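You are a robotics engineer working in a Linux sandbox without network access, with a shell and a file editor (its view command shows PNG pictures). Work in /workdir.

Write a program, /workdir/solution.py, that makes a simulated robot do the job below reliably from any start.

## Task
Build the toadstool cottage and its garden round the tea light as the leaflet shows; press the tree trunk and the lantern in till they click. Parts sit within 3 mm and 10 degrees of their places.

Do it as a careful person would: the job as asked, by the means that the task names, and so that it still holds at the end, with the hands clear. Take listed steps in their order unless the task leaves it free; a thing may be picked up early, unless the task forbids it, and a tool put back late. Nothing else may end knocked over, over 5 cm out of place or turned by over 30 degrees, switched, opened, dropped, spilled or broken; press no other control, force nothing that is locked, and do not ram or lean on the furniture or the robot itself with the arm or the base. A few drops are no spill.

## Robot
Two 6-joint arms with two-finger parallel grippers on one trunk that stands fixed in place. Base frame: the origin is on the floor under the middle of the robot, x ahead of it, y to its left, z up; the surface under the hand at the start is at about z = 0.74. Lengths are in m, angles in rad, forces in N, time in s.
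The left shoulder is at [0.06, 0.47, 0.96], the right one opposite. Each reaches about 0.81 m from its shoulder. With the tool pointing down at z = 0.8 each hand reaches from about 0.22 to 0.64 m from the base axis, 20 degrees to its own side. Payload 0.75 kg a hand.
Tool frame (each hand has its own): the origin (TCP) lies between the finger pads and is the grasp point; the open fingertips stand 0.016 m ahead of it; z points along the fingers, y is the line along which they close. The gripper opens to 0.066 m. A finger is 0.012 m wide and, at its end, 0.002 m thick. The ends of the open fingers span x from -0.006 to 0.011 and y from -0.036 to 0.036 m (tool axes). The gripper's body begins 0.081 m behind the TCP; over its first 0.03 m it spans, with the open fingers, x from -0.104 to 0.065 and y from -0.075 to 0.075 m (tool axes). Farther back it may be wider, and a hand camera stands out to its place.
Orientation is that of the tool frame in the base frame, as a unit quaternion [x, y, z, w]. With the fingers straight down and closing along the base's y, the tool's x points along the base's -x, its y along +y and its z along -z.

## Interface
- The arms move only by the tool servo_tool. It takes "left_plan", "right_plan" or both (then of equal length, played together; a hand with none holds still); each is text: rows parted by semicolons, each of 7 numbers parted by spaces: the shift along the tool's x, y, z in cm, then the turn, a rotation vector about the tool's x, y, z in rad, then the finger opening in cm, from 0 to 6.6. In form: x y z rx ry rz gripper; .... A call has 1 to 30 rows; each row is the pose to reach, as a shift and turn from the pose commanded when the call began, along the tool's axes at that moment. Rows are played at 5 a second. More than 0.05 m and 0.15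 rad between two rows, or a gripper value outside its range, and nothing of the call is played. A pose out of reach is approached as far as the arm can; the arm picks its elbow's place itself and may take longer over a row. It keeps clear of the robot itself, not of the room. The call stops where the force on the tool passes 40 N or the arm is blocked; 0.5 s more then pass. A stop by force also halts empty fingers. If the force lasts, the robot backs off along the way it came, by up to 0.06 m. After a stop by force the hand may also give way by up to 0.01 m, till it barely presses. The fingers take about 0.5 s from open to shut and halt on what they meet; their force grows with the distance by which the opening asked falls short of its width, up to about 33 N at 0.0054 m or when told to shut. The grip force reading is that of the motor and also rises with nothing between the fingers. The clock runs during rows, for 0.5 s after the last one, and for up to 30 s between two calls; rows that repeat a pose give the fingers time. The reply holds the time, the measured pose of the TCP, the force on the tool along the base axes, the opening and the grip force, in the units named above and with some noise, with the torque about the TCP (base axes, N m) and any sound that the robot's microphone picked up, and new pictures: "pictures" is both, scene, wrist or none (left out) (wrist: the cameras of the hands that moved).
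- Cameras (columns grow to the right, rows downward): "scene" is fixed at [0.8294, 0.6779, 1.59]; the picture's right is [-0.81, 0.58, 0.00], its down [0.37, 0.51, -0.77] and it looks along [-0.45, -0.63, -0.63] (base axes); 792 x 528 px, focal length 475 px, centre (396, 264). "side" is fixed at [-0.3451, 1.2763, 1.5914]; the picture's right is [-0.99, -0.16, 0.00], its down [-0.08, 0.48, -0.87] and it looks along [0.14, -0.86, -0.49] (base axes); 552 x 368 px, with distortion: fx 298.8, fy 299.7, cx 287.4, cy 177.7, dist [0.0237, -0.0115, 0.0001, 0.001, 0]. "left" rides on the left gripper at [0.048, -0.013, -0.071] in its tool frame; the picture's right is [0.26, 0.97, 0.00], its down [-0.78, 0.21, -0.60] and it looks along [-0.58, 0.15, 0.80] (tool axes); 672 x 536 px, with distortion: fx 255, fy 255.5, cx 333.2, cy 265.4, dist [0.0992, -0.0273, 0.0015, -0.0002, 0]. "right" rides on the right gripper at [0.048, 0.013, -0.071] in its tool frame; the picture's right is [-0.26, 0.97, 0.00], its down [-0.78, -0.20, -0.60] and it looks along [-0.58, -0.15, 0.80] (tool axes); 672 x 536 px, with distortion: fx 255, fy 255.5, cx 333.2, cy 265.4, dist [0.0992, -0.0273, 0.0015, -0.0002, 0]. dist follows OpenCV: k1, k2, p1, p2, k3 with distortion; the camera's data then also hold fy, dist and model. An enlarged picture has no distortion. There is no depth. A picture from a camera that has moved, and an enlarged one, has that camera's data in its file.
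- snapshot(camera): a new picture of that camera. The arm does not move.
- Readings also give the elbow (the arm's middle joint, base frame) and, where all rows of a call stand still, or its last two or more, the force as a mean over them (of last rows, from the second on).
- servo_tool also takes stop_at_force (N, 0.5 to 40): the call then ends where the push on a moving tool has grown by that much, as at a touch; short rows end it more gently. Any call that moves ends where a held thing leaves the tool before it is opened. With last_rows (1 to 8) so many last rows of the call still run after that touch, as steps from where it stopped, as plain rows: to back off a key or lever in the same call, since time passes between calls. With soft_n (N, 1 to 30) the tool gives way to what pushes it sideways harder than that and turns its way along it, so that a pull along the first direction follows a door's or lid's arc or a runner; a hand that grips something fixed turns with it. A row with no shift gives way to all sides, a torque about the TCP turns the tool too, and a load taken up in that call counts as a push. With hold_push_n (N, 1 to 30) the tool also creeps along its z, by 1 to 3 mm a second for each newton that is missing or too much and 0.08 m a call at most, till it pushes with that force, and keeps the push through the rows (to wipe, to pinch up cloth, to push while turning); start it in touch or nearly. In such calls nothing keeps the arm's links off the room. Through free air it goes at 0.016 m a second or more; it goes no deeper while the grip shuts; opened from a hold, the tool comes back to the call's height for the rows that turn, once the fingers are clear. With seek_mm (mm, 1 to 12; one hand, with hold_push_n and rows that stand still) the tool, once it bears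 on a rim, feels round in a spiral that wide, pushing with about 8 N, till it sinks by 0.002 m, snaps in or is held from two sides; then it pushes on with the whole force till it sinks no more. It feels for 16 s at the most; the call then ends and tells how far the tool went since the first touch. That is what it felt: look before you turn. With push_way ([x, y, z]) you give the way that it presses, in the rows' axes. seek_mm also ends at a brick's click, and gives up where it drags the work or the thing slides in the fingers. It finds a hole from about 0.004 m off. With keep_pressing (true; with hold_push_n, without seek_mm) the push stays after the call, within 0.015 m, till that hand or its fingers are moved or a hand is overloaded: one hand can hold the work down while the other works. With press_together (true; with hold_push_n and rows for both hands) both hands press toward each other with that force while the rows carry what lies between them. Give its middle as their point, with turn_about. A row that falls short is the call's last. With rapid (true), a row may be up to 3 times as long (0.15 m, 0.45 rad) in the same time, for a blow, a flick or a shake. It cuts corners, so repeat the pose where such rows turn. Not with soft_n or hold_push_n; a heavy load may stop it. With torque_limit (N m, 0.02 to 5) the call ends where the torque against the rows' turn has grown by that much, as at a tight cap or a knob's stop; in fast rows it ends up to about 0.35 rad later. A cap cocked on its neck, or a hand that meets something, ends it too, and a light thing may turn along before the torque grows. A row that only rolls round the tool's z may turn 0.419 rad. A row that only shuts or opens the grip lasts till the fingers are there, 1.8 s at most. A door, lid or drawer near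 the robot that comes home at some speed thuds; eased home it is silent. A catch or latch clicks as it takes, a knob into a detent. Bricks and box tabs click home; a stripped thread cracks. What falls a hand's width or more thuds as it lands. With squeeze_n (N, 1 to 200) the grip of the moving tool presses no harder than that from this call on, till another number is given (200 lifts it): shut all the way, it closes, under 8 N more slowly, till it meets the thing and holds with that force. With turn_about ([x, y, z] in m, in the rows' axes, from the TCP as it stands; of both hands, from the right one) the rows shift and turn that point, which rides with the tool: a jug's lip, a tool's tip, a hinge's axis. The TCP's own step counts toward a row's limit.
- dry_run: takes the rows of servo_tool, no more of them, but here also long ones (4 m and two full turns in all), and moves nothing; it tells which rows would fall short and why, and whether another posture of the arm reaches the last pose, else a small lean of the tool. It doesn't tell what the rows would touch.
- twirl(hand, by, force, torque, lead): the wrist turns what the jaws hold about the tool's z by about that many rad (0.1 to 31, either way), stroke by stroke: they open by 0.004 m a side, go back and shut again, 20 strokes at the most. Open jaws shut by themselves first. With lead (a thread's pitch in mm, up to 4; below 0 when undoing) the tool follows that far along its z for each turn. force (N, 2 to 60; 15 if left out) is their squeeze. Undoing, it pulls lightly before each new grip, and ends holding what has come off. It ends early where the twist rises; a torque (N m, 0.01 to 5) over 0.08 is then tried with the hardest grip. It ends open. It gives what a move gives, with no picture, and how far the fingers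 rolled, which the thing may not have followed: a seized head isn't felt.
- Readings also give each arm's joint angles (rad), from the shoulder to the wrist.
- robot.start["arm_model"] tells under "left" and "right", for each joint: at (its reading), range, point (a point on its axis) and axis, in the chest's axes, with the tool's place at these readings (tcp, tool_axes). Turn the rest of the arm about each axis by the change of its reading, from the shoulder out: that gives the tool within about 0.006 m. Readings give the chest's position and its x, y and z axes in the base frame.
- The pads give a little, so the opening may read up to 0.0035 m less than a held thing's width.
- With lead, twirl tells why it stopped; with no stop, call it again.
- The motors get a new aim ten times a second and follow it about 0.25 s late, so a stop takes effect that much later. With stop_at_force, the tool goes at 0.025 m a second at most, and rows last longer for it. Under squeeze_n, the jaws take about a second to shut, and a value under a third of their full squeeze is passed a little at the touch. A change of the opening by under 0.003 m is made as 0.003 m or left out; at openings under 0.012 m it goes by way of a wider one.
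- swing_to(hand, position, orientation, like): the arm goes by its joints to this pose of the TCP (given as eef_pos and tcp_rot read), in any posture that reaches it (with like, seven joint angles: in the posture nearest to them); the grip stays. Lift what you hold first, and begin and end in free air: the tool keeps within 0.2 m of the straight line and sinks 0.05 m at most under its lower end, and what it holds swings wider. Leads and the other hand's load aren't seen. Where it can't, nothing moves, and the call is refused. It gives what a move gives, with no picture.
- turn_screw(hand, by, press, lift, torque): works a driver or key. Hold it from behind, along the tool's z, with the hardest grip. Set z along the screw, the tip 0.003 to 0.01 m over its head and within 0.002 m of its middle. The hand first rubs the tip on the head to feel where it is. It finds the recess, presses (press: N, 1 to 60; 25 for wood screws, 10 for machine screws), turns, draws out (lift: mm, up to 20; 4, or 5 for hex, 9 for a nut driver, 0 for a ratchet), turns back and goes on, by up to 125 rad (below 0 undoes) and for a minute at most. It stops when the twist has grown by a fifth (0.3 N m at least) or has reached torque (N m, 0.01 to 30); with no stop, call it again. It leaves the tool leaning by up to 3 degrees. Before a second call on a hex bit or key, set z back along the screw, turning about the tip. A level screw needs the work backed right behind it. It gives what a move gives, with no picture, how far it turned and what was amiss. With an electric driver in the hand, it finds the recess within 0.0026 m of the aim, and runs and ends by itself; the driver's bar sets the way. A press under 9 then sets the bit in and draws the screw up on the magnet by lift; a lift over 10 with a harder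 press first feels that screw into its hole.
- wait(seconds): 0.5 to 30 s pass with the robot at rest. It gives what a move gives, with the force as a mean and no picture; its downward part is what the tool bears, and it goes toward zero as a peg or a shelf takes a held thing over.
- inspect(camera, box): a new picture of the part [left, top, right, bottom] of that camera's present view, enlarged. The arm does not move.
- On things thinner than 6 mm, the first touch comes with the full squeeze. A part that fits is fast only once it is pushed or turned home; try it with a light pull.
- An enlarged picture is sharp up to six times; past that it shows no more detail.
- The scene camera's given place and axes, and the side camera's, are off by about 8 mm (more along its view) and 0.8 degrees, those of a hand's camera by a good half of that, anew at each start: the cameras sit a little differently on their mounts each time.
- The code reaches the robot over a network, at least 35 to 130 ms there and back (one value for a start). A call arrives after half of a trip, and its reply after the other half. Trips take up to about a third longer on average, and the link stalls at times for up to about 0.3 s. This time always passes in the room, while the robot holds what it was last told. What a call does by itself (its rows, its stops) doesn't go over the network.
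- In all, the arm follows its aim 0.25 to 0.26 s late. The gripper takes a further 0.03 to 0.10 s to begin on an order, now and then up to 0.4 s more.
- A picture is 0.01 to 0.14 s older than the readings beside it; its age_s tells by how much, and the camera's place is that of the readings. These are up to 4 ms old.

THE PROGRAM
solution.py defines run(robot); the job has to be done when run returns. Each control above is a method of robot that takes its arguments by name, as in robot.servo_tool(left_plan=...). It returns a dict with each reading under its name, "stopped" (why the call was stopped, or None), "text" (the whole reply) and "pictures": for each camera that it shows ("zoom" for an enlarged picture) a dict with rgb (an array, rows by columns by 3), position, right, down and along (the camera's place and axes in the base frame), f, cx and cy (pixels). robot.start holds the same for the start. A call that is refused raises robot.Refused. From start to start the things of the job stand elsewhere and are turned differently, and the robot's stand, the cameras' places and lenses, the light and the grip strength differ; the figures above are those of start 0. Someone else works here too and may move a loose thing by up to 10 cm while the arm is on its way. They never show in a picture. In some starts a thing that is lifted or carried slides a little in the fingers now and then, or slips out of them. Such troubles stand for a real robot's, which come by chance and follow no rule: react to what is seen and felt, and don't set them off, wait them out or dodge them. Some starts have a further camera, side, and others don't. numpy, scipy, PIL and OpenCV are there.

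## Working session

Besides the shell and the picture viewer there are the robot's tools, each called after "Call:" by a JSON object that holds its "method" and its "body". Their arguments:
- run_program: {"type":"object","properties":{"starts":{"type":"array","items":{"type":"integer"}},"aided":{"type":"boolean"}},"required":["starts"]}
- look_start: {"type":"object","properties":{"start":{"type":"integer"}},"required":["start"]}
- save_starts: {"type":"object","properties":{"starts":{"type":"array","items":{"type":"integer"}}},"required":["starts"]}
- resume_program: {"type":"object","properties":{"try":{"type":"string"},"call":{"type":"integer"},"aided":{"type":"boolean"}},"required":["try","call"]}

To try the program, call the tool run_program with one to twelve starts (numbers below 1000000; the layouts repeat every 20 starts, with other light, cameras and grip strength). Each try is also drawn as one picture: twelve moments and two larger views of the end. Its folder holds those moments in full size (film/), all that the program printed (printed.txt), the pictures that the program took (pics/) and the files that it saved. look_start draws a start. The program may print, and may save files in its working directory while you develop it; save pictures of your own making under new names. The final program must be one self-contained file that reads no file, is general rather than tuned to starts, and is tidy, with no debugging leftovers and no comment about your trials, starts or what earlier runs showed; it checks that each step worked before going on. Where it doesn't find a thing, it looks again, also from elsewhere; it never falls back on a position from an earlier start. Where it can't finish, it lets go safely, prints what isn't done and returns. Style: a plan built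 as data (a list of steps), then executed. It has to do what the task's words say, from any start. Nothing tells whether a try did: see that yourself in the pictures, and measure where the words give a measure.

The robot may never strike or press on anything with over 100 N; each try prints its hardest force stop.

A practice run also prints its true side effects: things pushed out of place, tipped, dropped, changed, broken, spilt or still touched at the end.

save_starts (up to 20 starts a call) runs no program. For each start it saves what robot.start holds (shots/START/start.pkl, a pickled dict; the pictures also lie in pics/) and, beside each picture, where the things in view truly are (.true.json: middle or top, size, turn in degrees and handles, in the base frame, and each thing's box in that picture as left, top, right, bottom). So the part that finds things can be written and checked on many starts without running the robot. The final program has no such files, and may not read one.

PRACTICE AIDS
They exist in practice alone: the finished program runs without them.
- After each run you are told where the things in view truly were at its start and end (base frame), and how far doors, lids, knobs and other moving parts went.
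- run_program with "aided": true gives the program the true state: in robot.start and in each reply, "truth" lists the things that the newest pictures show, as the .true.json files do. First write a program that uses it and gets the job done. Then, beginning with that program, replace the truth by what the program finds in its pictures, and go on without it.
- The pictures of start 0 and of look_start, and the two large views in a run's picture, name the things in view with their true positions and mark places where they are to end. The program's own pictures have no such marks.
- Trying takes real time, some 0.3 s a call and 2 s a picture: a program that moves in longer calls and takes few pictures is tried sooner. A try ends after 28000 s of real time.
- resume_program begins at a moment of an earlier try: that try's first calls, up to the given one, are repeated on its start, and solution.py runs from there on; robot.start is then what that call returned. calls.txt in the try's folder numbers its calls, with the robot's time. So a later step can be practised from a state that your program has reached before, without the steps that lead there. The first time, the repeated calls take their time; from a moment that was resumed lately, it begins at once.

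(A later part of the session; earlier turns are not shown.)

```bash
cd /workdir && sed -n 780,1030p solution.py; grep -n "on_level" dev/*.py | head
```

```text
    offset = places[k + 6] + step * np.clip(0.5 * (a - c) / np.minimum(a - 2 * b + c, -1e-6), -1, 1)
    middle = len(places) // 2
    in_view = np.isin(colours, ("dark", "iron", "hole")) | (unlikeness([t[:, middle - 3] for t in tone], PAINTS["dark"]) > 1.7) | (quality[i, k] > 0.3)
    return Edges(*(v[in_view] for v in (points, outward, offset / gain, quality[i, k], 1 / gain, owner)))


def edge_equations(edges, origin, reach):
    """Information and gradient for a step of the body about the origin."""
    noise = np.hypot(0.1 * MM, 0.35 * edges.pixel)
    weight = 0.2 * edges.quality / noise ** 2 / (1 + edges.offset ** 2 / (4 * noise ** 2 + (0.4 * reach) ** 2)) ** 2
    J = np.c_[np.cross(edges.points - origin, edges.outward), edges.outward]
    return J.T @ (J * weight[:, None]), J.T @ (weight * edges.offset)


@dataclass
class Fit:
    T: np.ndarray
    information: np.ndarray
    score: float            # the share of the outline that the pictures confirm
    count: int              # the number of outline points in view


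def trust(fit):
    """The score, less where little of the outline is in view."""
    return fit.score * min(fit.count / 40, 1)


def evidence(fit):
    return (fit.score - 0.3) * fit.count


def fit_body(shape, T, views, prior, reaches=(4, 2, 1, 0.6), others=(), expected=None, spacing=5):
    """Moves the shape from T till its outlines match the views; prior holds it to the expected pose."""
    expected = T if expected is None else expected
    information, found = prior, []
    for reach in np.multiply(reaches, MM):
        body = Body(shape, T)
        found = [e for e in (find_edges(view, body, reach, others, spacing) for view in views) if e is not None]
        for shrink in (1.5, 1, 0.6):
            information, gradient = prior.copy(), prior @ difference(expected, T)
            for edges in found:
                more, pull = edge_equations(edges, T[:3, 3], reach * shrink)
                information, gradient = information + more, gradient + pull
            step = np.linalg.solve(information, gradient)
            for edges in found:
                edges.offset = edges.offset - np.sum((np.cross(step[:3], edges.points - T[:3, 3]) + step[3:]) * edges.outward, 1)
            T = nudged(T, step)
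    count = sum(len(edges.points) for edges in found)
    return Fit(T, information, sum(edges.support.sum() for edges in found) / (count + 3), count)

# ---------------------------------------------------------------- kinematics
# An arm's six angles: waist, shoulder, elbow, forearm roll, wrist pitch, wrist roll.

UPPER_ARM, FOREARM, HAND = np.array([0.0595, 0.0, 0.3]), 0.3, 0.1998
LOWEST = np.array([-3.054, -1.815, 0.035, -3.054, -1.833, -3.054])
HIGHEST = np.array([3.054, 1.222, 3.107, 3.054, 2.199, 3.054])
READING_NOISE = np.array([0.3, 0.3, 0.3, 0.5, 0.5, 1.0]) * 0.001


def spin(axis, angles):
    """Rotations about y (axis 1) or z (axis 2) for an array of angles."""
    i, j = (2, 0) if axis == 1 else (0, 1)
    R = np.zeros(np.shape(angles) + (3, 3))
    R[..., axis, axis] = 1
    R[..., i, i] = R[..., j, j] = np.cos(angles)
    R[..., j, i] = np.sin(angles)
    R[..., i, j] = -R[..., j, i]
    return R


def chain(angles):
    """The tool's pose from the shoulder, and each joint's axis and a point on it."""
    frames, R = [], np.eye(3)
    for k, axis in enumerate((2, 1, 1, 2, 1, 2)):
        R = R @ spin(axis, angles[..., k])
        frames.append(R)
    elbow = frames[1] @ UPPER_ARM
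    wrist = elbow + FOREARM * frames[2][..., 2]
    T = np.zeros(angles.shape[:-1] + (4, 4))
    T[..., :3, :3], T[..., :3, 3], T[..., 3, 3] = R, wrist + HAND * R[..., 2], 1
    axes = np.stack([frame[..., axis] for frame, axis in zip(frames, (2, 1, 1, 2, 1, 2))], -2)
    return T, axes, np.stack([0 * elbow, 0 * elbow, elbow, wrist, wrist, wrist], -2)


def forward(angles):
    return chain(angles)[0]


def backward(T):
    """The angles that give the tool this pose from the shoulder, elbow up; nan where it is out of reach."""
    wrist = T[..., :3, 3] - HAND * T[..., :3, 2]
    upper, crook = norm(UPPER_ARM), np.arctan2(UPPER_ARM[0], UPPER_ARM[2])
    cosine = (norm(wrist) ** 2 - upper ** 2 - FOREARM ** 2) / (2 * upper * FOREARM)
    bend = np.arccos(np.where(np.abs(cosine) <= 1, cosine, np.nan))
    waist = np.arctan2(wrist[..., 1], wrist[..., 0])
    shoulder = (np.arctan2(norm(wrist[..., :2]), wrist[..., 2]) - crook
                - np.arctan2(FOREARM * np.sin(bend), upper + FOREARM * np.cos(bend)))
    M = np.swapaxes(spin(2, waist) @ spin(1, shoulder + bend + crook), -1, -2) @ T[..., :3, :3]
    return np.stack([waist, shoulder, bend + crook, np.arctan2(M[..., 1, 2], M[..., 0, 2]),
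                     np.arccos(np.clip(M[..., 2, 2], -1, 1)), np.arctan2(M[..., 2, 1], -M[..., 2, 0])], -1)


def levers(angles):
    """The lever of the hand's weight about each joint."""
    T, axes, points = chain(angles)
    weight = T[..., :3, 3] - 0.1 * T[..., :3, 2]
    return -np.cross(axes, weight[..., None, :] - points)[..., 2]


def differences(T, T0):
    turns = T[..., :3, :3] @ np.swapaxes(T0[..., :3, :3], -1, -2)
    vectors = Rotation.from_matrix(turns.reshape(-1, 3, 3)).as_rotvec().reshape(turns.shape[:-1])
    return np.concatenate([vectors, T[..., :3, 3] - T0[..., :3, 3]], -1)


@dataclass
class Sighting:
    """A camera's pose as the grid gave it, with the arm's readings."""
    angles: np.ndarray
    T: np.ndarray
    information: np.ndarray
    placed: bool = False    # whether it is known in which cell of the grid it lies


class Calibration:
    """Learns from located pictures where an arm's tool and camera truly are at given readings.

    Parameters: steps of the shoulder's pose and of the camera's mount, offsets of the joints, their sag under weight.
    """
    DOUBT = np.r_[0.02, 0.02, 0.06, 0.02, 0.02, 0.02, [0.008] * 3, 0.005, 0.005, 0.008, 1e-4, [0.05] * 5, [0.01] * 4]

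    def __init__(self, shoulder, mount):
        self.given = pose(p=shoulder), mount
        self.values = np.zeros(len(self.DOUBT))
        self.covariance = np.diag(self.DOUBT ** 2)
        self.samples = []

    @property
    def shoulder(self):
        return nudged(self.given[0], self.values[:6])

    @property
    def mount(self):
        return nudged(self.given[1], self.values[6:12])

    @staticmethod
    def slack(values, angles):
        return values[12:18] + np.r_[0, values[18:] * (1, 1, 3, 3), 0] * levers(angles)

    def tool(self, angles, values=None):
        values = self.values if values is None else values
        return nudged(self.given[0], values[:6]) @ forward(angles + self.slack(values, angles))

    def camera(self, angles, values=None):
        values = self.values if values is None else values
        return self.tool(angles, values) @ nudged(self.given[1], values[6:12])

    def angles(self, tool):
        """The readings at which the tool has this pose in the world."""
        true = backward(inverse(self.shoulder) @ tool)
        return true - self.slack(self.values, true - self.slack(self.values, true))

    def slopes(self, angles):
        """The camera's poses and their derivatives by the parameters and by the readings."""
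        T, h = self.camera(angles), 1e-5
        by_values = [self.camera(angles, self.values + step) for step in h * np.eye(len(self.values))]
        by_angles = [self.camera(angles + step) for step in h * np.eye(6)]
        J = np.moveaxis(differences(np.array(by_values + by_angles), T), 0, -1) / h
        return T, J[..., :-6], J[..., -6:]

    @staticmethod
    def scatter(by_angles):
        return READING_NOISE ** 2 * by_angles @ np.swapaxes(by_angles, -1, -2) + np.linalg.inv(certainty(0.0007, 0.15 * MM))

    def expect(self, angles):
        """The camera's pose at these readings and its covariance."""
        T, by_values, by_angles = self.slopes(angles)
        return T, by_values @ self.covariance @ by_values.T + self.scatter(by_angles)

    def cells(self, angles, T, information):
        """The whole cells that a pose found from the grid has to be shifted by, or None if that can't be told yet."""
        expected, covariance = self.expect(angles)
        miss, covariance = difference(T, expected), covariance + np.linalg.inv(information + certainty(1.0, 1.0))
        sure, flat = [0, 1, 2, 5], [3, 4]
        gain = covariance[np.ix_(flat, sure)] @ np.linalg.inv(covariance[np.ix_(sure, sure)])
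        doubt = np.sqrt(np.diag(covariance[np.ix_(flat, flat)] - gain @ covariance[np.ix_(sure, flat)]))
        shift = (gain @ miss[sure] - miss[flat]) / CELL
        first = not any(sample.placed for sample in self.samples)
        if first or (doubt.max() < 1.3 * MM and np.abs(shift - np.round(shift)).max() < 0.35):
            return np.r_[np.round(shift) * CELL, 0]
        return None

    def learn(self, sample):
        """Takes in a picture, and places it and earlier ones on the grid as soon as their cells are certain."""
        self.samples = [s for s in self.samples if np.abs(s.angles - sample.angles).max() > 0.05][-120:] + [sample]
        for waiting in [s for s in self.samples if not s.placed][::-1][:6]:
            shift = self.cells(waiting.angles, waiting.T, waiting.information)
            if shift is not None:
                waiting.T, waiting.placed = shifted(waiting.T, shift), True
            if shift is not None or waiting is sample:
                self.solve()

    def shift(self, cells):
        """Counts the grid's cells from another origin."""
        self.given = shifted(self.given[0], cells), self.given[1]
        for sample in self.samples:
            sample.T = shifted(sample.T, cells)

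    def solve(self):
        angles, seen = np.array([s.angles for s in self.samples]), np.array([s.T for s in self.samples])
        covariances = np.array([np.linalg.inv(s.information + certainty(1.0, 1.0))
                                + np.diag([0, 0, 0, 1.0, 1.0, 0]) * (not s.placed) for s in self.samples])
        for _ in range(3 if len(angles) < 12 else 1):
            T, J, by_angles = self.slopes(angles)
            miss = differences(seen, T)[..., None]
            weights = np.linalg.inv(covariances + self.scatter(by_angles))
            if len(angles) >= 12:
                weights /= np.maximum(np.swapaxes(miss, 1, 2) @ weights @ miss / 25, 1)
            weighted = np.swapaxes(J, 1, 2) @ weights
            self.covariance = np.linalg.inv((weighted @ J).sum(0) + np.diag(self.DOUBT ** -2))
            self.values = self.values + self.covariance @ ((weighted @ miss).sum(0)[:, 0] - self.values / self.DOUBT ** 2)


# ---------------------------------------------------------------- the hand, in millimetres along the tool's axes

def slabs(*levels):
    """A convex piece through rectangles (z, least x, most x, least y, most y)."""
    return solid("dark", [(x, y, z) for z, x0, x1, y0, y1 in levels for x in (x0, x1) for y in (y0, y1)])


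KNUCKLE = (-30, -19.3, 17.6, 4.67, 22.1)
FINGER = Shape([slabs((16.3, -1.75, 8.3, 0, 1.4), KNUCKLE), slabs(KNUCKLE, (-50, -31, 28, 5, 29), (-81, -22, 22, 0, 30))])
PALM = Shape([slabs((-81, -22, 22, -75, 75), (-111, -22, 22, -75, 75)), slabs((-81, -104, -60, -24, 24), (-130, -104, 0, -24, 24)),
              slabs((-67, 52, 58, -26, 26), (-81, 36, 66, -26, 26), (-111, 0, 60, -26, 26)),
              slabs((-100, -32, 32, -38, 38), (-235, -32, 32, -38, 38))])
PAD = np.array([3.3, 0.0, 14.3]) * MM       # the point between the fingertips that grips
WIDE_OPEN = 66 * MM


def fingers(T, opening):
    shut = 1 - opening / WIDE_OPEN
    place = pose(p=(0, opening / 2, shut * (1.44 - 2.8 * shut) * MM))
    return [Body(FINGER, T @ place), Body(FINGER, T @ np.diag([1.0, -1.0, 1.0, 1.0]) @ place)]


def hand(T, opening):
    return [*fingers(T, opening), Body(PALM, T)]

# ---------------------------------------------------------------- an arm and its camera

SHOULDER_HEIGHT, MAT_HEIGHT = 0.96, 0.749           # above the floor; the mat's only roughly
```

```bash
cd /workdir && cat src/h_arm.py
```

```text
# ---------------------------------------------------------------- an arm and its camera

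SHOULDER_HEIGHT, MAT_HEIGHT = 0.96, 0.749           # above the floor; the mat's only roughly
ROW_SHIFT, ROW_TURN, MOST_ROWS = 0.04, 0.13, 30
REST = np.array([0.0, -0.3, 1.85, 0.0, 1.4, 0.0])
STIFFNESS = np.array([165.0, 335.0, 335.0, 60.0, 125.0, 60.0])      # of the joints, in N m per rad
STAND_EDGE = 0.128, -0.105      # x and z of the stand's upper front edge from a shoulder, with a margin
PALM_OUTLINE = np.vstack([PALM.points, np.random.default_rng(0).permutation(PALM.wire)[:40]])
FOREARM_SHAPE = Shape([lathe("dark", [(38, -30, 0), (38, 300, 0)], count=8)])


class Mishap(Exception):
    """Something has not gone as planned."""


class NoWay(Mishap):
    """An arm can't get to a place, and hasn't moved."""


def sag(angles):
    """How far the joints would hang below their aims without friction."""
    return np.array([0, 0.041, 0.027, 0.15, 0.07, 0]) * levers(angles)


def friction(angles):
    """How far a moving joint trails its aim."""
    return np.array([0.0024, 0, 0.007, 0.0028, 0.0035, 0.0035]) + np.array([0, 0.028, 0, 0, 0, 0]) * levers(angles)


def clears_stand(angles):
    """Whether the hand keeps off the robot's own stand."""
    T = forward(angles)
    x, z = (T[..., k, :3] @ PALM_OUTLINE.T + T[..., k, 3:] for k in (0, 2))
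    return ((x > STAND_EDGE[0]) | (z > STAND_EDGE[1])).all(-1)


def leaning(azimuth, tilt, roll=0.0):
    """The tool's axes when it points down, leaning toward the azimuth, with its camera behind at no roll."""
    return spin(2, azimuth) @ spin(1, -np.asarray(tilt)) @ np.diag([-1.0, 1.0, -1.0]) @ spin(2, roll)


def sideways(shift, axis):
    return shift - axis * (shift @ axis)


def damped(shift, axis):
    """A correction that takes small misses for what they mostly are: the motors' chance."""
    aside = sideways(shift, axis)
    return shift - np.clip(0.35 * aside, -0.3 * MM, 0.3 * MM) - axis * np.clip(0.6 * shift @ axis, -1.2 * MM, 1.2 * MM)


def rows_between(angles):
    """How many rows each step from one set of angles to the next takes."""
    steps = differences(forward(angles[1:]), forward(angles[:-1]))
    return np.maximum(norm(steps[:, :3]) / ROW_TURN, norm(steps[:, 3:]) / ROW_SHIFT)


def eased(path):
    """Rows of angles along a polygon of angles, speeding up and slowing down gently."""
    if len(path) < 2:
        return []
    fine = np.vstack([path[0], *(np.linspace(a, b, 12)[1:] for a, b in zip(path, path[1:]))])
    length = np.r_[0, np.cumsum(rows_between(fine) + 1e-9)]
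    count = int(np.ceil(length[-1])) + 2
    speeds = np.minimum(np.minimum(np.arange(1, count + 1), np.arange(count, 0, -1)), 3)
    while length[-1] * speeds.max() / speeds.sum() > 1:
        speeds = np.insert(speeds, len(speeds) // 2, speeds.max())
    stations = np.cumsum(speeds) / speeds.sum() * length[-1]
    return np.array([np.interp(stations, length, column) for column in fine.T]).T


class Arm:
    def __init__(self, robot, side):
        self.robot, self.side = robot, side
        self.sign = 1 if side == "right" else -1
        self.socket = np.array([0.06, -0.47 * self.sign, SHOULDER_HEIGHT])      # the shoulder as the robot itself reckons
        self.held, self.grip, self.width = None, np.eye(4), 0.0     # the thing in the hand, its pose in the tool's frame
        self.heard = ""
        self.read(robot.start)
        self.aim, self.aim_known, self.span = self.angles.copy(), False, WIDE_OPEN
        self.pull = np.zeros(6)                                     # how far the aims lead the joints against friction
        self.senses = np.ones(6)                                    # in which the joints turn as the tool comes to its place
        mount = inverse(shifted(forward(self.angles), self.socket)) @ given_pose(robot.start["pictures"][side])
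        self.calibration = Calibration(self.socket - MAT_HEIGHT * UP, mount)
        self.mat_colours = []

    def read(self, reply):
        turned = Rotation.from_quat(reply[self.side + "_tcp_rot"]).as_matrix()
        self.angles = backward(pose(turned, reply[self.side + "_eef_pos"] - self.socket))
        if np.isnan(self.angles).any():
            self.angles = np.delete(reply[self.side + "_joint angles"], 2) * (self.sign, 1, 1, self.sign, 1, self.sign)
        self.opening = reply[self.side + "_opening"]
        self.force = np.array(reply.get(self.side + "_mean force", reply[self.side + "_ft_force"]))
        self.torque = np.array(reply[self.side + "_ft_torque"])
        self.reply, self.heard = reply, self.heard + str(reply.get("heard", ""))
        if self.held:
            self.held.T = self.tool @ self.grip

    def order(self, control, **arguments):
        """Calls one of the robot's moving controls."""
        try:
            self.read(control(**arguments))
        except self.robot.Refused as refusal:
            raise Mishap(f"a move of the {self.side} arm was refused: {refusal}") from refusal
        trouble = self.reply["stopped"] or ("out of reach" in self.reply["text"] and "a pose is out of reach")
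        if trouble:
            self.aim, self.aim_known = self.angles - sag(self.angles), False
            raise Mishap(f"the {self.side} arm was stopped: {trouble}")

    @property
    def tool(self):
        return self.calibration.tool(self.angles)

    @property
    def holds(self):
        """Whether the thing that was taken is still between the fingers."""
        return bool(self.held) and self.opening > min(self.width / 2, 5 * MM)

    @property
    def rests(self):
        return np.abs(self.aim - REST).max() < 0.1

    def bodies(self, angles=None, opening=None):
        """The fingers, the palm and the forearm at these readings."""
        angles = self.angles if angles is None else angles
        _, axes, points = chain(angles)
        forearm = self.calibration.shoulder @ pose(shortest_turn(UP, axes[3]), points[2])
        return [*hand(self.calibration.tool(angles), self.opening if opening is None else opening), Body(FOREARM_SHAPE, forearm)]

    def swing(self, aim):
        """Goes by the joints to an aim that is given outright, after which the arm's aim is known again."""
        T, a = shifted(forward(aim), self.socket), aim
        self.order(self.robot.swing_to, hand=self.side, position=T[:3, 3].tolist(),
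                   orientation=Rotation.from_matrix(T[:3, :3]).as_quat().tolist(),
                   like=[self.sign * a[0], a[1], 0.0, a[2], self.sign * a[3], a[4], self.sign * a[5]])
        self.aim, self.aim_known = np.array(aim), True

    def play(self, aims, span=None, **options):
        """Plays rows of aims, with the fingers asked to this span."""
        aims = np.vstack([self.aim, *aims])
        if np.isnan(aims).any():
            raise Mishap("a pose is out of reach")
        aims = np.vstack([np.linspace(a, b, int(rows / 1.08) + 2)[1:] for a, b, rows in zip(aims, aims[1:], rows_between(aims))])
        self.span = self.span if span is None else span
        for first in range(0, len(aims), MOST_ROWS):
            part, last = aims[first:first + MOST_ROWS], first + MOST_ROWS >= len(aims)
            steps = differences(inverse(forward(self.aim)) @ forward(part), np.eye(4))
            rows = np.c_[steps[:, 3:] * 100, steps[:, :3], np.full(len(part), self.span * 100)]
            plan = "; ".join(" ".join(f"{v:.5f}" for v in row) for row in rows)
            self.order(self.robot.servo_tool, **{self.side + "_plan": plan}, **options if last else {})
            for aim, limit in zip(part, friction(part)):
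                self.aim, self.pull = aim, np.clip(self.pull + aim - self.aim, -limit, limit)

    def glide(self, shifts, point):
        """Aims that shift a point which rides with the tool, while the commanded turn stays as it is."""
        local, lag = apply(inverse(self.tool), point), self.aim - self.angles
        T = np.tile(forward(self.aim), (len(shifts), 1, 1))
        for _ in range(3):
            tools = self.calibration.tool(backward(T) - lag)
            T[:, :3, 3] += (point + shifts - tools[:, :3, :3] @ local - tools[:, :3, 3]) @ self.calibration.shoulder[:3, :3]
        return backward(T)

    def heading(self, angles, shift):
        """How the joints turn from these readings when the tool is shifted."""
        tool = self.calibration.tool(angles)
        return self.calibration.angles(shifted(tool, shift)) - self.calibration.angles(tool)

    def take_up(self, senses):
        """How much farther the aims have to lead if the shoulder is to turn back, with the joints in these senses."""
        lead = senses * friction(self.aim) - self.pull
        return lead * (abs(lead[1]) > 0.008)

    def approach(self, aim, axis):
        """Rows that come down the axis to an aim from beyond the joints' friction, which then holds them back alike each time."""
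        back = -self.senses * np.maximum(np.abs(20 * self.heading(aim, MM * axis)), 2 * friction(aim) + (0.007, 0.016, 0.012, 0, 0, 0))
        wrists = chain(np.array([aim, aim + back]))[2][:, -1]
        shares = [1, 1, 1, 0.75, 0.52, 0.35, 0.22, 0.12, 0.05, 0, 0, 0]
        return backward(np.array([shifted(forward(aim), (wrists[1] - wrists[0]) * share) for share in shares]))

    def descent(self, tool, axis):
        """Rows that bring the tool down the axis to about this pose."""
        angles = self.calibration.angles(tool)
        if np.isnan(angles).any():
            raise NoWay(f"a pose is out of the {self.side} arm's reach")
        self.senses = np.where(self.heading(angles, -MM * axis) < 0, -1, 1)
        return self.approach(angles - sag(angles) + friction(angles) * self.senses, axis)[1:]

    def correct(self, twist, shift, point, axis):
        """Comes down the axis anew, turned about the point and shifted."""
        if twist.any():
            goal = pose(turn(twist), point + shift) @ shifted(self.tool, -point)
            aim = self.aim + self.calibration.angles(goal) - self.calibration.angles(self.tool)
        else:
            aim = self.glide(shift[None], point)[0]
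        self.play(self.approach(aim + self.take_up(self.senses), axis))

    def settle(self, step, point, axis, tolerance):
        """Turns the tool about the point and shifts it by the step, over again till the readings tell that it has arrived."""
        local, goal, twist = apply(inverse(self.tool), point), point + step[3:], step[:3]
        for attempt in range(8):
            self.correct(twist, damped(goal - point, axis), point, axis)
            point, twist = apply(self.tool, local), np.zeros(3)
            if norm(sideways(goal - point, axis)) < tolerance * (1 + 0.08 * attempt) and abs((goal - point) @ axis) < 3 * MM:
                break

    def slide(self, shift, point, pace=2 * MM, **options):
        """Goes straight by the shift."""
        count = int(norm(shift) / pace) + 1
        aims = self.glide(np.outer(np.minimum(np.arange(1, count + 3) / count, 1), shift), point)
        self.play(aims + self.take_up(np.clip((aims[-1] - self.aim) / 0.003, -1, 1)), **options)

    def press(self, force, point):
        """Loads each joint so that the tool, which is in touch, presses at the point with this force and no other."""
        T, axes, points = chain(self.angles)
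        wanted = np.cross(axes, apply(T @ inverse(self.tool), point) - points) @ force
        present = -np.cross(axes, T[:3, 3] - points) @ self.force - axes @ self.torque
        self.play(self.aim + np.outer([0.35, 0.7, 1, 1, 1], 0.85 * (wanted - present) / STIFFNESS))

    def look(self):
        """A picture from the hand, located by the grid as far as that shows."""
        if self.side not in self.reply["pictures"] or self.reply is self.robot.start:
            self.play([self.aim], pictures="wrist")
        picture = self.reply["pictures"].pop(self.side)
        expected, covariance = self.calibration.expect(self.angles)
        view = self.view = View(picture, expected)
        view.angles, view.opening, view.sighting = self.angles, self.opening, None
        doubt = np.sqrt(np.diag(covariance))
        found = fit_grid(view, (3 * doubt[:3].max() + 0.01, 3 * doubt[5] + 2 * MM))
        if found:
            view.sighting = Sighting(self.angles, *found[:2])
            self.calibration.learn(view.sighting)
            self.mat_colours.append(found[2])
        return self.locate(view)

    def foresee(self, tool):
        """The view, without a picture of its own, that the camera would have with the tool at this pose."""
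        view = View(self.robot.start["pictures"][self.side], tool @ self.calibration.mount)
        view.screens = fingers(tool, self.opening)
        return view

    def locate(self, view):
        """Gives the view the pose that the grid and the calibration agree on."""
        view.T, covariance = self.calibration.expect(view.angles)
        if view.sighting and view.sighting.placed:
            information, miss = view.sighting.information, difference(view.sighting.T, view.T)
            view.T = nudged(view.T, np.linalg.solve(np.linalg.inv(covariance) + information, information @ miss))
        if self.mat_colours:
            view.balance = MAT_COLOUR / np.median(self.mat_colours[:20], axis=0)
        view.tool = view.T @ inverse(self.calibration.mount)
        view.screens = fingers(view.tool, view.opening)
        return view

    def enlarge(self, points, border=1.25):
        """An enlarged picture round these points, from where the last picture was taken."""
        view = self.view
        pixels = view.project(np.reshape(points, (-1, 3)))
        middle, extent = (pixels.min(0) + pixels.max(0)) / 2, np.ptp(pixels, axis=0) * border
        size = view.size * np.clip((extent / view.size).max(), 1 / 6, 1)
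        corner = np.clip(middle - size / 2, 0, view.size - size)
        box = np.r_[corner, corner + size].round().astype(int).tolist()
        picture = self.robot.inspect(camera=self.side, box=box)["pictures"]["zoom"]
        close = View(picture, view.T @ inverse(view.given) @ given_pose(picture))
        close.balance, close.screens = view.balance, view.screens
        return close
```

```bash
cd /workdir && cat src/i_world.py
```

```text
# ---------------------------------------------------------------- finding things

MAT_SIZE, MAT_THICKNESS = np.array([0.32, 0.68]), 9 * MM
WORKSPACE = np.array([[0.2, -0.52], [0.76, 0.48]])
DOUBTFUL, CONFIRMED, CLEAR = 0.35, 0.5, 0.7     # scores of a fit
IN_SIGHT = 60       # outline points that have to be in view for a fit to tell anything


class Thing(Body):
    def __init__(self, name, T):
        super().__init__(KINDS[name].shape, T)
        self.name, self.kind = name, KINDS[name]
        self.host = None        # the thing that it has been built into
        self.seat = None        # its pose in the frame of that thing
        self.moves = 0          # how often it has been put down on the mat
        self.views = []         # that have shown it since it last moved

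    def straighten(self):
        """Gives a built thing the lean and the height of its seat, which pictures of a small part of it tell poorly."""
        seat = self.host.T @ self.seat
        R = shortest_turn(self.T[:3, 2], seat[:3, 2]) @ self.T[:3, :3]
        self.T = pose(R, [*(self.centre - R @ self.shape.centre)[:2], seat[2, 3]])

    def strays(self, goal, angle, distance):
        """Whether it is turned or shifted by more than this from a pose that looks like the goal."""
        goal = self.kind.nearest(goal, self.T)
        return norm(difference(goal, self.T)[:3]) > angle or norm(apply(goal, self.shape.centre) - self.centre) > distance


class Volume:
    """For each cell of a box over the table, the share of the views that show each paint there."""
    STEP = 3 * MM
    PAINTS = sorted({kind.paint for kind in KINDS.values()} | {"mat"})

    def __init__(self, views, bounds, top, leaflets=()):
        xs, ys = (np.arange(low, high, self.STEP) for low, high in np.transpose(bounds))
        self.axes = xs, ys, np.arange(-6 * MM, top, self.STEP)
        votes = np.zeros([len(axis) for axis in self.axes] + [len(self.PAINTS) + 1], np.float32)
        for view in views:
            likeness = self.likeness(view, leaflets)
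            for k, z in enumerate(self.axes[2]):
                pixels = view.level_map(xs, ys, z)
                away = (xs[:, None] - view.eye[0]) ** 2 + (ys - view.eye[1]) ** 2
                i, j = np.nonzero(view.shows(pixels) & (away < min(0.36, 3 * (view.eye[2] - z)) ** 2))
                u, v = (pixels[i, j] / 2 + 0.25).astype(int).T
                votes[i, j, k] += likeness[v, u]
        votes /= np.maximum(votes[..., -1:] + 0.5, 2.5)
        self.shares = dict(zip(self.PAINTS, np.moveaxis(votes, -1, 0)))

    def likeness(self, view, leaflets):
        """Per pixel of the halved picture: how like each paint it is and, last, whether it is free of fingers and leaflets."""
        tone = tones(cv2.resize(view.rgb, None, fx=0.5, fy=0.5, interpolation=cv2.INTER_AREA) * np.float32(view.balance))
        apart = np.stack([unlikeness(tone, PAINTS[paint]) for paint in self.PAINTS + ["table"]], -1)
        like = np.clip(1 + (apart.min(-1, keepdims=True) - apart) / 2, 0, 1) / (1 + (apart / 3.5) ** 4)
        like[..., :-1] *= np.clip(0.3 + (apart[..., -1:] - apart[..., :-1]) / 1.5, 0, 1)
        like[..., -1] = 1
        for finger in view.screens:
            for piece in finger.shape.pieces:
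                corners = cv2.convexHull(np.int32(view.project(apply(finger.T, piece.points * MM)) / 2))
                like[cv2.fillConvexPoly(np.zeros(like.shape[:2], np.uint8), corners, 1) > 0] = 0
        rays = view.rays(np.moveaxis(np.mgrid[:view.size[1]:4, :view.size[0]:4][::-1], 0, -1) + 1.5)
        for leaflet in leaflets:
            hidden = leaflet.hides(view.eye, view.eye + rays).reshape(view.size[::-1] // 4)
            like[hidden.repeat(2, 0).repeat(2, 1)] = 0
        return like

    def point(self, cell):
        return np.array([axis[k] for axis, k in zip(self.axes, cell)])

    def peaks(self, paint, size, near=None):
        """The places where a lump of this paint and size is likeliest, best first; those near the given point count more."""
        smooth = ndimage.gaussian_filter(self.shares[paint], size / 3.5 / self.STEP, mode="nearest", truncate=2.5)
        width = 2 * int(size.max() / self.STEP) + 5
        smooth -= ndimage.uniform_filter(smooth, (width, width, 1))
        cells = np.argwhere(((smooth == ndimage.maximum_filter(smooth, 5)) & (smooth > 0.1))[1:-1, 1:-1]) + (1, 1, 0)
        places = self.point(cells.T).T
        away = 0 if near is None else norm((places - near)[:, :2])
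        return places[np.argsort(-smooth[tuple(cells.T)] / np.hypot(away, 0.15))]

    def best_shift(self, paint, points, shifts):
        """Of these shifts, the one that puts the points most into the paint, and the share that they get."""
        share = self.shares[paint]
        cells = np.round((points + shifts[:, None] - self.point((0, 0, 0))) / self.STEP).astype(int)
        means = share[tuple(np.clip(cells, 0, np.array(share.shape) - 1).T)].mean(0) - 3 * shifts[:, 2] - 0.5 * norm(shifts)
        return shifts[means.argmax()], means.max()

    def erase(self, body, margin=4 * MM, rest=0.0):
        """Fades the paints in and round a body that accounts for them."""
        corners = apply(body.T, body.shape.points)
        window = tuple(slice(*np.searchsorted(axis, (low - margin, high + margin)))
                       for axis, low, high in zip(self.axes, corners.min(0), corners.max(0)))
        points = np.stack(np.meshgrid(*(axis[part] for axis, part in zip(self.axes, window)), indexing="ij"), -1)
        near = np.array([body.shape.distance(layer.reshape(-1, 3)) < margin for layer in apply(inverse(body.T), points)], bool)
        for share in self.shares.values():
            share[window][near.reshape(points.shape[:3])] *= rest

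    def confine(self, bodies, reach):
        """Clears the cells that lie higher than this over the mat and the bodies, so that nothing in them would be borne."""
        xs, ys, zs = np.meshgrid(*self.axes, indexing="ij", sparse=True)
        borne = zs < reach
        for body in bodies:
            borne = borne | (np.hypot(xs - body.centre[0], ys - body.centre[1]) < body.shape.radius + reach / 2) & (zs < corners(body)[:, 2].max() + reach)
        for share in self.shares.values():
            share *= borne

    def mat(self):
        """The mat's least and greatest corner."""
        shares = ndimage.uniform_filter(self.shares["mat"][..., 2], np.round(MAT_SIZE / self.STEP).astype(int), mode="constant")
        middle = self.point(np.unravel_index(shares.argmax(), shares.shape))
        return np.array([middle - MAT_SIZE / 2, middle + MAT_SIZE / 2])

    def leaflets(self, beyond):
        """Wedges over the large white areas beyond this x, where a leaflet leans away on its stand."""
        share = self.shares["white"][..., 0]
        white = ndimage.binary_opening((share > 0.4) & (self.axes[0] > beyond)[:, None], np.ones((3, 3)))
        areas, count = ndimage.label(ndimage.binary_dilation(white, iterations=2))
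        wedges = []
        for cells in (np.argwhere(white & (areas == k + 1)) for k in range(count)):
            if np.ptp(cells[:, 1]) * self.STEP > 0.08 and (share[tuple(cells.T)] > 0.65).mean() > 0.15:
                foot = np.array([[*self.point(cell), -MAT_THICKNESS] for cell in cells[ConvexHull(cells).vertices]])
                corners = np.vstack([foot, *(foot + (0.18, y, z) for y in (-0.12, 0.12) for z in (0, 0.18))])
                wedges.append(Body(Shape([solid("white", corners / MM)]), np.eye(4)))
        return wedges


def best_views(views, point, count, others=()):
    """Those of the views that show the point from near by and from different sides."""
    probes = point + np.array([(0, 0, 0), (1, 0, 1), (-1, 0, 1), (0, 1, 1), (0, -1, 1)]) * 6 * MM

    def clear(view):
        return (view.shows(view.project(point), 10) and (point - view.eye) @ view.T[:3, 2] > 0.03
                and np.any([body.hides(view.eye, probes) for body in [*view.screens, *others]], axis=0).mean() < 0.5)
    left, chosen = [view for view in views if clear(view)], []
    while left and len(chosen) < count:
        left.sort(key=lambda view: norm(view.eye - point) * (1 + sum(
            np.exp(-angle_between(view.eye - point, other.eye - point) / 0.35) for other in chosen)))
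        chosen.append(left.pop(0))
    return chosen


class World:
    """The mat with the leaflets behind it, and the things that have been found."""

    def __init__(self, mat=WORKSPACE, leaflets=()):
        self.mat, self.leaflets, self.things = mat, list(leaflets), []
        self.lost = {}      # where the last thing of each kind was before it was missed
        corners = np.c_[mat, [-MAT_THICKNESS, 0]]
        self.slab = Body(Shape([block("mat", *((corners - corners.mean(0)) / MM))]), pose(p=corners.mean(0)))

    def named(self, name):
        return [thing for thing in self.things if thing.name == name]

    def host_of(self, step):
        """The thing that takes the step's parts, if it is ready for them."""
        return next((thing for thing in self.named(step.host) if thing.host or thing.name == "base"), None)

    def vacancies(self, step):
        host, taken = self.host_of(step), [part.T[:3, 3] for part in self.named(step.part) if part.host]
        return [T for T in (host.T @ step.seats if host else ()) if all(norm(place - T[:3, 3]) > 8 * MM for place in taken)]

    def move(self, thing, T):
        """Gives a thing a new pose, and takes along what has been built into it."""
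        thing.T = T
        for other in self.things:
            if other.host is thing:
                self.move(other, T @ other.seat)

    def join(self, part, host, seats):
        """Counts a part as built into the nearest of these seats of the host."""
        part.host, part.seat = host, min(seats, key=lambda T: norm(apply(host.T @ T, part.shape.centre) - part.centre))
        self.things = [thing for thing in self.things if thing is not part] + [part]
        self.move(part, host.T @ part.seat)

    def floor(self, points, margin=2 * MM):
        """The height of the mat or the table under each point."""
        over = ((points[..., :2] > self.mat[0] - margin) & (points[..., :2] < self.mat[1] + margin)).all(-1)
        return np.where(over, 0, -MAT_THICKNESS)

    def around(self, point, reach, but=()):
        return [body for body in self.things + self.leaflets
                if body not in but and norm(body.centre - point) < body.shape.radius + reach]

    def screens(self, point, but=()):
        """What may hide a thing at this point."""
        return self.around(point, 0.12, but) + [self.slab] * bool(self.floor(point, -0.04) < 0)

    def in_sight(self, thing, views):
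        outlines = [visible_outline(view, thing, self.screens(thing.centre, [thing]), 5) for view in views]
        return sum(len(outline[0]) for outline in outlines if outline) >= IN_SIGHT

    def guesses(self, kind, rests, place, volume):
        """Likely poses of a kind that rests in one of these ways with its painted part near the place."""
        painted = kind.painted
        probes = np.random.default_rng(0).permutation(painted.wire)[:120]
        probes = np.clip(probes, painted.low + 2 * MM, painted.high - 2 * MM)
        steps = np.linspace(-1, 1, 11) * max(0.5 * min(painted.radius, 0.06), 6 * MM)
        rises = np.arange(0, max(place[2] + 12 * MM, 10 * MM), 3 * MM)[-18:]
        shifts = np.array(np.meshgrid(steps, steps, rises)).reshape(3, -1).T
        found = []
        for rest in rests:
            for yaw in np.arange(0, 360 / kind.turns if rest in (FOOT, HEAD) else 360, 15):
                R = rot_z(yaw * DEG) @ shortest_turn(rest, -UP)
                height = self.floor(place, -8 * MM) - (kind.shape.points @ R[2]).min()
                T = pose(R, [*(place - R @ painted.centre)[:2], height])
                shift, _ = volume.best_shift(kind.paint, apply(T, probes), shifts)
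                shift, share = volume.best_shift(kind.paint, apply(T, probes), shift + shifts[::len(rises)] * (1, 1, 0) / 4)
                found.append((share, shifted(T, shift)))
        return [T for _, T in sorted(found, key=lambda entry: -entry[0])[:160 if rests[1:] else 24 if kind.turns == ROUND else 12]]

    def recognise(self, kind, rests, place, volume, views):
        """The best fit of a kind whose painted part lies about at this place; the lists of rests are tried in turn."""
        shape, others = kind.shape, self.screens(place)
        views, prior = best_views(views, place, 7, others), certainty(12 * DEG, 6 * MM)
        best, spacing = Fit(np.eye(4), prior, 0.0, 0), 5 + 3 * (shape.radius > 0.04)

        def refined(T):
            return fit_body(shape, T, views, prior, (4, 2.5, 1.5, 0.8), others, spacing=spacing)

        for some in rests if len(views) > 1 else ():
            rough = [fit_body(shape, T, views[:4], prior, (7, 4, 2), others, spacing=1.5 * spacing)
                     for T in self.guesses(kind, some, place, volume)]
            fit = max([refined(fit.T) for fit in sorted(rough, key=trust)[-3 - len(rough) // 25:]], key=trust)
            if trust(fit) > trust(best) + 0.05 * (len(some) > 1):
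                best = fit
            if trust(best) > 0.65:
                break
        middle, random = pose(p=shape.centre), np.random.default_rng(0)
        for _ in range(2 if trust(best) > 0.6 * DOUBTFUL else 0):
            best = max([best] + [refined(best.T @ middle @ T @ inverse(middle)) for T in kind.mistakes], key=evidence)
            if trust(best) > 0.62:
                break
            for step in random.normal(size=(12, 6)) * np.repeat([0.12, 3 * MM + 0.03 * shape.radius], 3):
                best = max(best, refined(nudged(best.T @ middle, step) @ inverse(middle)), key=trust)
        return best

    def candidates(self, name, count, volume, views, taken):
        """Fits of a kind: in its vacant seats, and at the likeliest places that are not taken."""
        kind, later = KINDS[name], name in self.lost
        for T in [T for step in PLAN if step.part == name and later for T in self.vacancies(step)]:
            fit = self.check(Thing(name, T), views)
            if trust(fit) > CONFIRMED:
                yield fit
        size, rests = kind.painted.high - kind.painted.low, [[rest] for rest in kind.rests] + [kind.tilts] * bool(later and kind.grips)
        for place in volume.peaks(kind.paint, size, self.lost.get(name))[:count + 6]:
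            place[2] = max(place[2], self.floor(place) + 0.35 * size.min())
            if all(body.distance(place[None], 1) > 2 * MM for body in taken()):
                yield self.recognise(kind, rests, place, volume, views)

    def find(self, name, count, volume, views, doubtful=()):
        """Looks for so many more things of a kind, and takes the likeliest into the world; doubtful ones compete by their trust."""
        kind, found = KINDS[name], dict(doubtful)
        for fit in self.candidates(name, count, volume, views, lambda: [body for body in [*self.things, *found] if body not in doubtful]):
            thing = Thing(name, kind.upright(fit.T))
            rivals = [other for other in found if other.gap(thing, MM) < 0]
            if trust(fit) > max([DOUBTFUL] + [found[other] for other in rivals]) and self.bears(thing):
                found = {other: value for other, value in found.items() if other not in rivals} | {thing: trust(fit)}
            if sum(value > CONFIRMED for value in found.values()) >= count:
                break
        things = sorted(found, key=found.get)[::-1][:count]
        self.things = self.things + things
        for thing in things:
            thing.views = best_views(views, thing.centre, 4, self.screens(thing.centre, [thing]))
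            volume.erase(thing)

    def bears(self, thing):
        """Whether a thing could lie there: not sunk into anything, and not afloat."""
        points, others = apply(thing.T, thing.kind.painted.wire), self.things + self.leaflets
        if (points[:, 2] - self.floor(points, -15 * MM)).min() < -6 * MM or any(body.distance(points, 1) < -4 * MM for body in others):
            return False
        if any(norm(other.centre - thing.centre) < 8 * MM or other.gap(thing, MM) < -2 * MM for other in self.named(thing.name)):
            return False
        return corners(thing)[:, 2].min() < 18 * MM or room([thing], self.things, 5 * MM) < 5 * MM

    def built_on(self, thing):
        """The thing and all that it carries."""
        return [thing] + [part for other in self.things if other.host is thing for part in self.built_on(other)]

    def check(self, thing, views):
        """The fit of a thing about where it should be."""
        others = self.screens(thing.centre, [thing])
        views = best_views(views, thing.centre, 7, [other for other in others if other not in self.built_on(thing)])
        return fit_body(thing.shape, thing.T, views, certainty(3 * DEG, 2 * MM), (4, 2.5, 1.5, 0.8), others)

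    def confirm(self, thing, views):
        """The trust that a thing is about where it should be; built ones and racks keep it unless they are seen to be gone."""
        fit = self.check(thing, views)
        if thing.host:
            knocked = fit.count > 2 * IN_SIGHT and thing.strays(fit.T, 12 * DEG, 4.5 * MM)
            return 0.0 if knocked else fit.score + 0.2 + (fit.count < IN_SIGHT)
        if trust(fit) > DOUBTFUL:
            self.move(thing, fit.T)
            thing.views = best_views(views, thing.centre, 4, self.screens(thing.centre, [thing]))
        return max(trust(fit), 0.45 * (thing.kind.paint == "rack"))

    def trace(self, thing, volume, views):
        """Looks for a thing that may have been pushed and turned with all that it carries; tells whether it was found."""
        painted, prior = thing.kind.painted, certainty((DEG, DEG, 15 * DEG), (0.02, 0.02, MM))
        best = Fit(thing.T, prior, DOUBTFUL, IN_SIGHT)
        places = [thing.centre, *volume.peaks(thing.kind.paint, painted.high - painted.low)[:2]]
        for T in [nudged(thing.T, np.r_[0, 0, yaw * DEG, (place - thing.centre)[:2], 0]) for place in places for yaw in range(-45, 46, 15)]:
            near = best_views(views, T[:3, 3], 6)
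            for reaches in ((16, 12, 8, 6), (5, 3), (2, 1.5, 0.8)):
                self.move(thing, T)
                fit = fit_body(thing.shape, T, near, prior, reaches, self.screens(thing.centre, [thing]), spacing=8)
                T = fit.T
            best = max(best, fit, key=trust)
        self.move(thing, best.T)
        return best.score > DOUBTFUL

    def update(self, volume, views):
        """Keeps the things that the views show at their places, and looks for all the others."""
        for leaflet in self.leaflets:
            volume.erase(leaflet, 0)
        volume.erase(self.slab, -MM)
        if self.things:
            volume.confine(self.things, 45 * MM)
        for sparing in (True, False):       # a built part may be hidden by a loose one that has yet to be found
            carriers = [thing for thing in self.things if len(self.built_on(thing)) > 1]
            astray = [thing for thing in carriers
                      if not (thing.host or self.confirm(thing, views) > CONFIRMED or self.trace(thing, volume, views))]
            if astray and not sparing:
                raise Mishap(f"the {astray[0].name} has not been found again")
            trusts = {thing: self.confirm(thing, views) for thing in self.things if thing not in carriers or thing.name == "roof"}
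            trusts |= {part: 0.0 for thing in carriers if trusts.get(thing, 1) <= CONFIRMED for part in self.built_on(thing)}
            unsure = [thing for thing, value in trusts.items() if value <= CONFIRMED]
            spared = [thing for thing in unsure if thing.host and sparing]
            for thing in self.things:
                if thing not in unsure:
                    volume.erase(thing)
            self.lost |= {thing.name: thing.centre for thing in unsure if thing not in spared}
            self.things = [thing for thing in self.things if thing not in unsure or thing in spared]
            for name, kind in KINDS.items():
                doubtful = {thing: trusts[thing] for thing in unsure if thing.name == name and thing not in spared and trusts[thing] > DOUBTFUL}
                if len(self.named(name)) < kind.count:
                    self.find(name, kind.count - len(self.named(name)), volume, views, doubtful)
            if not (spared or astray):
                break
```

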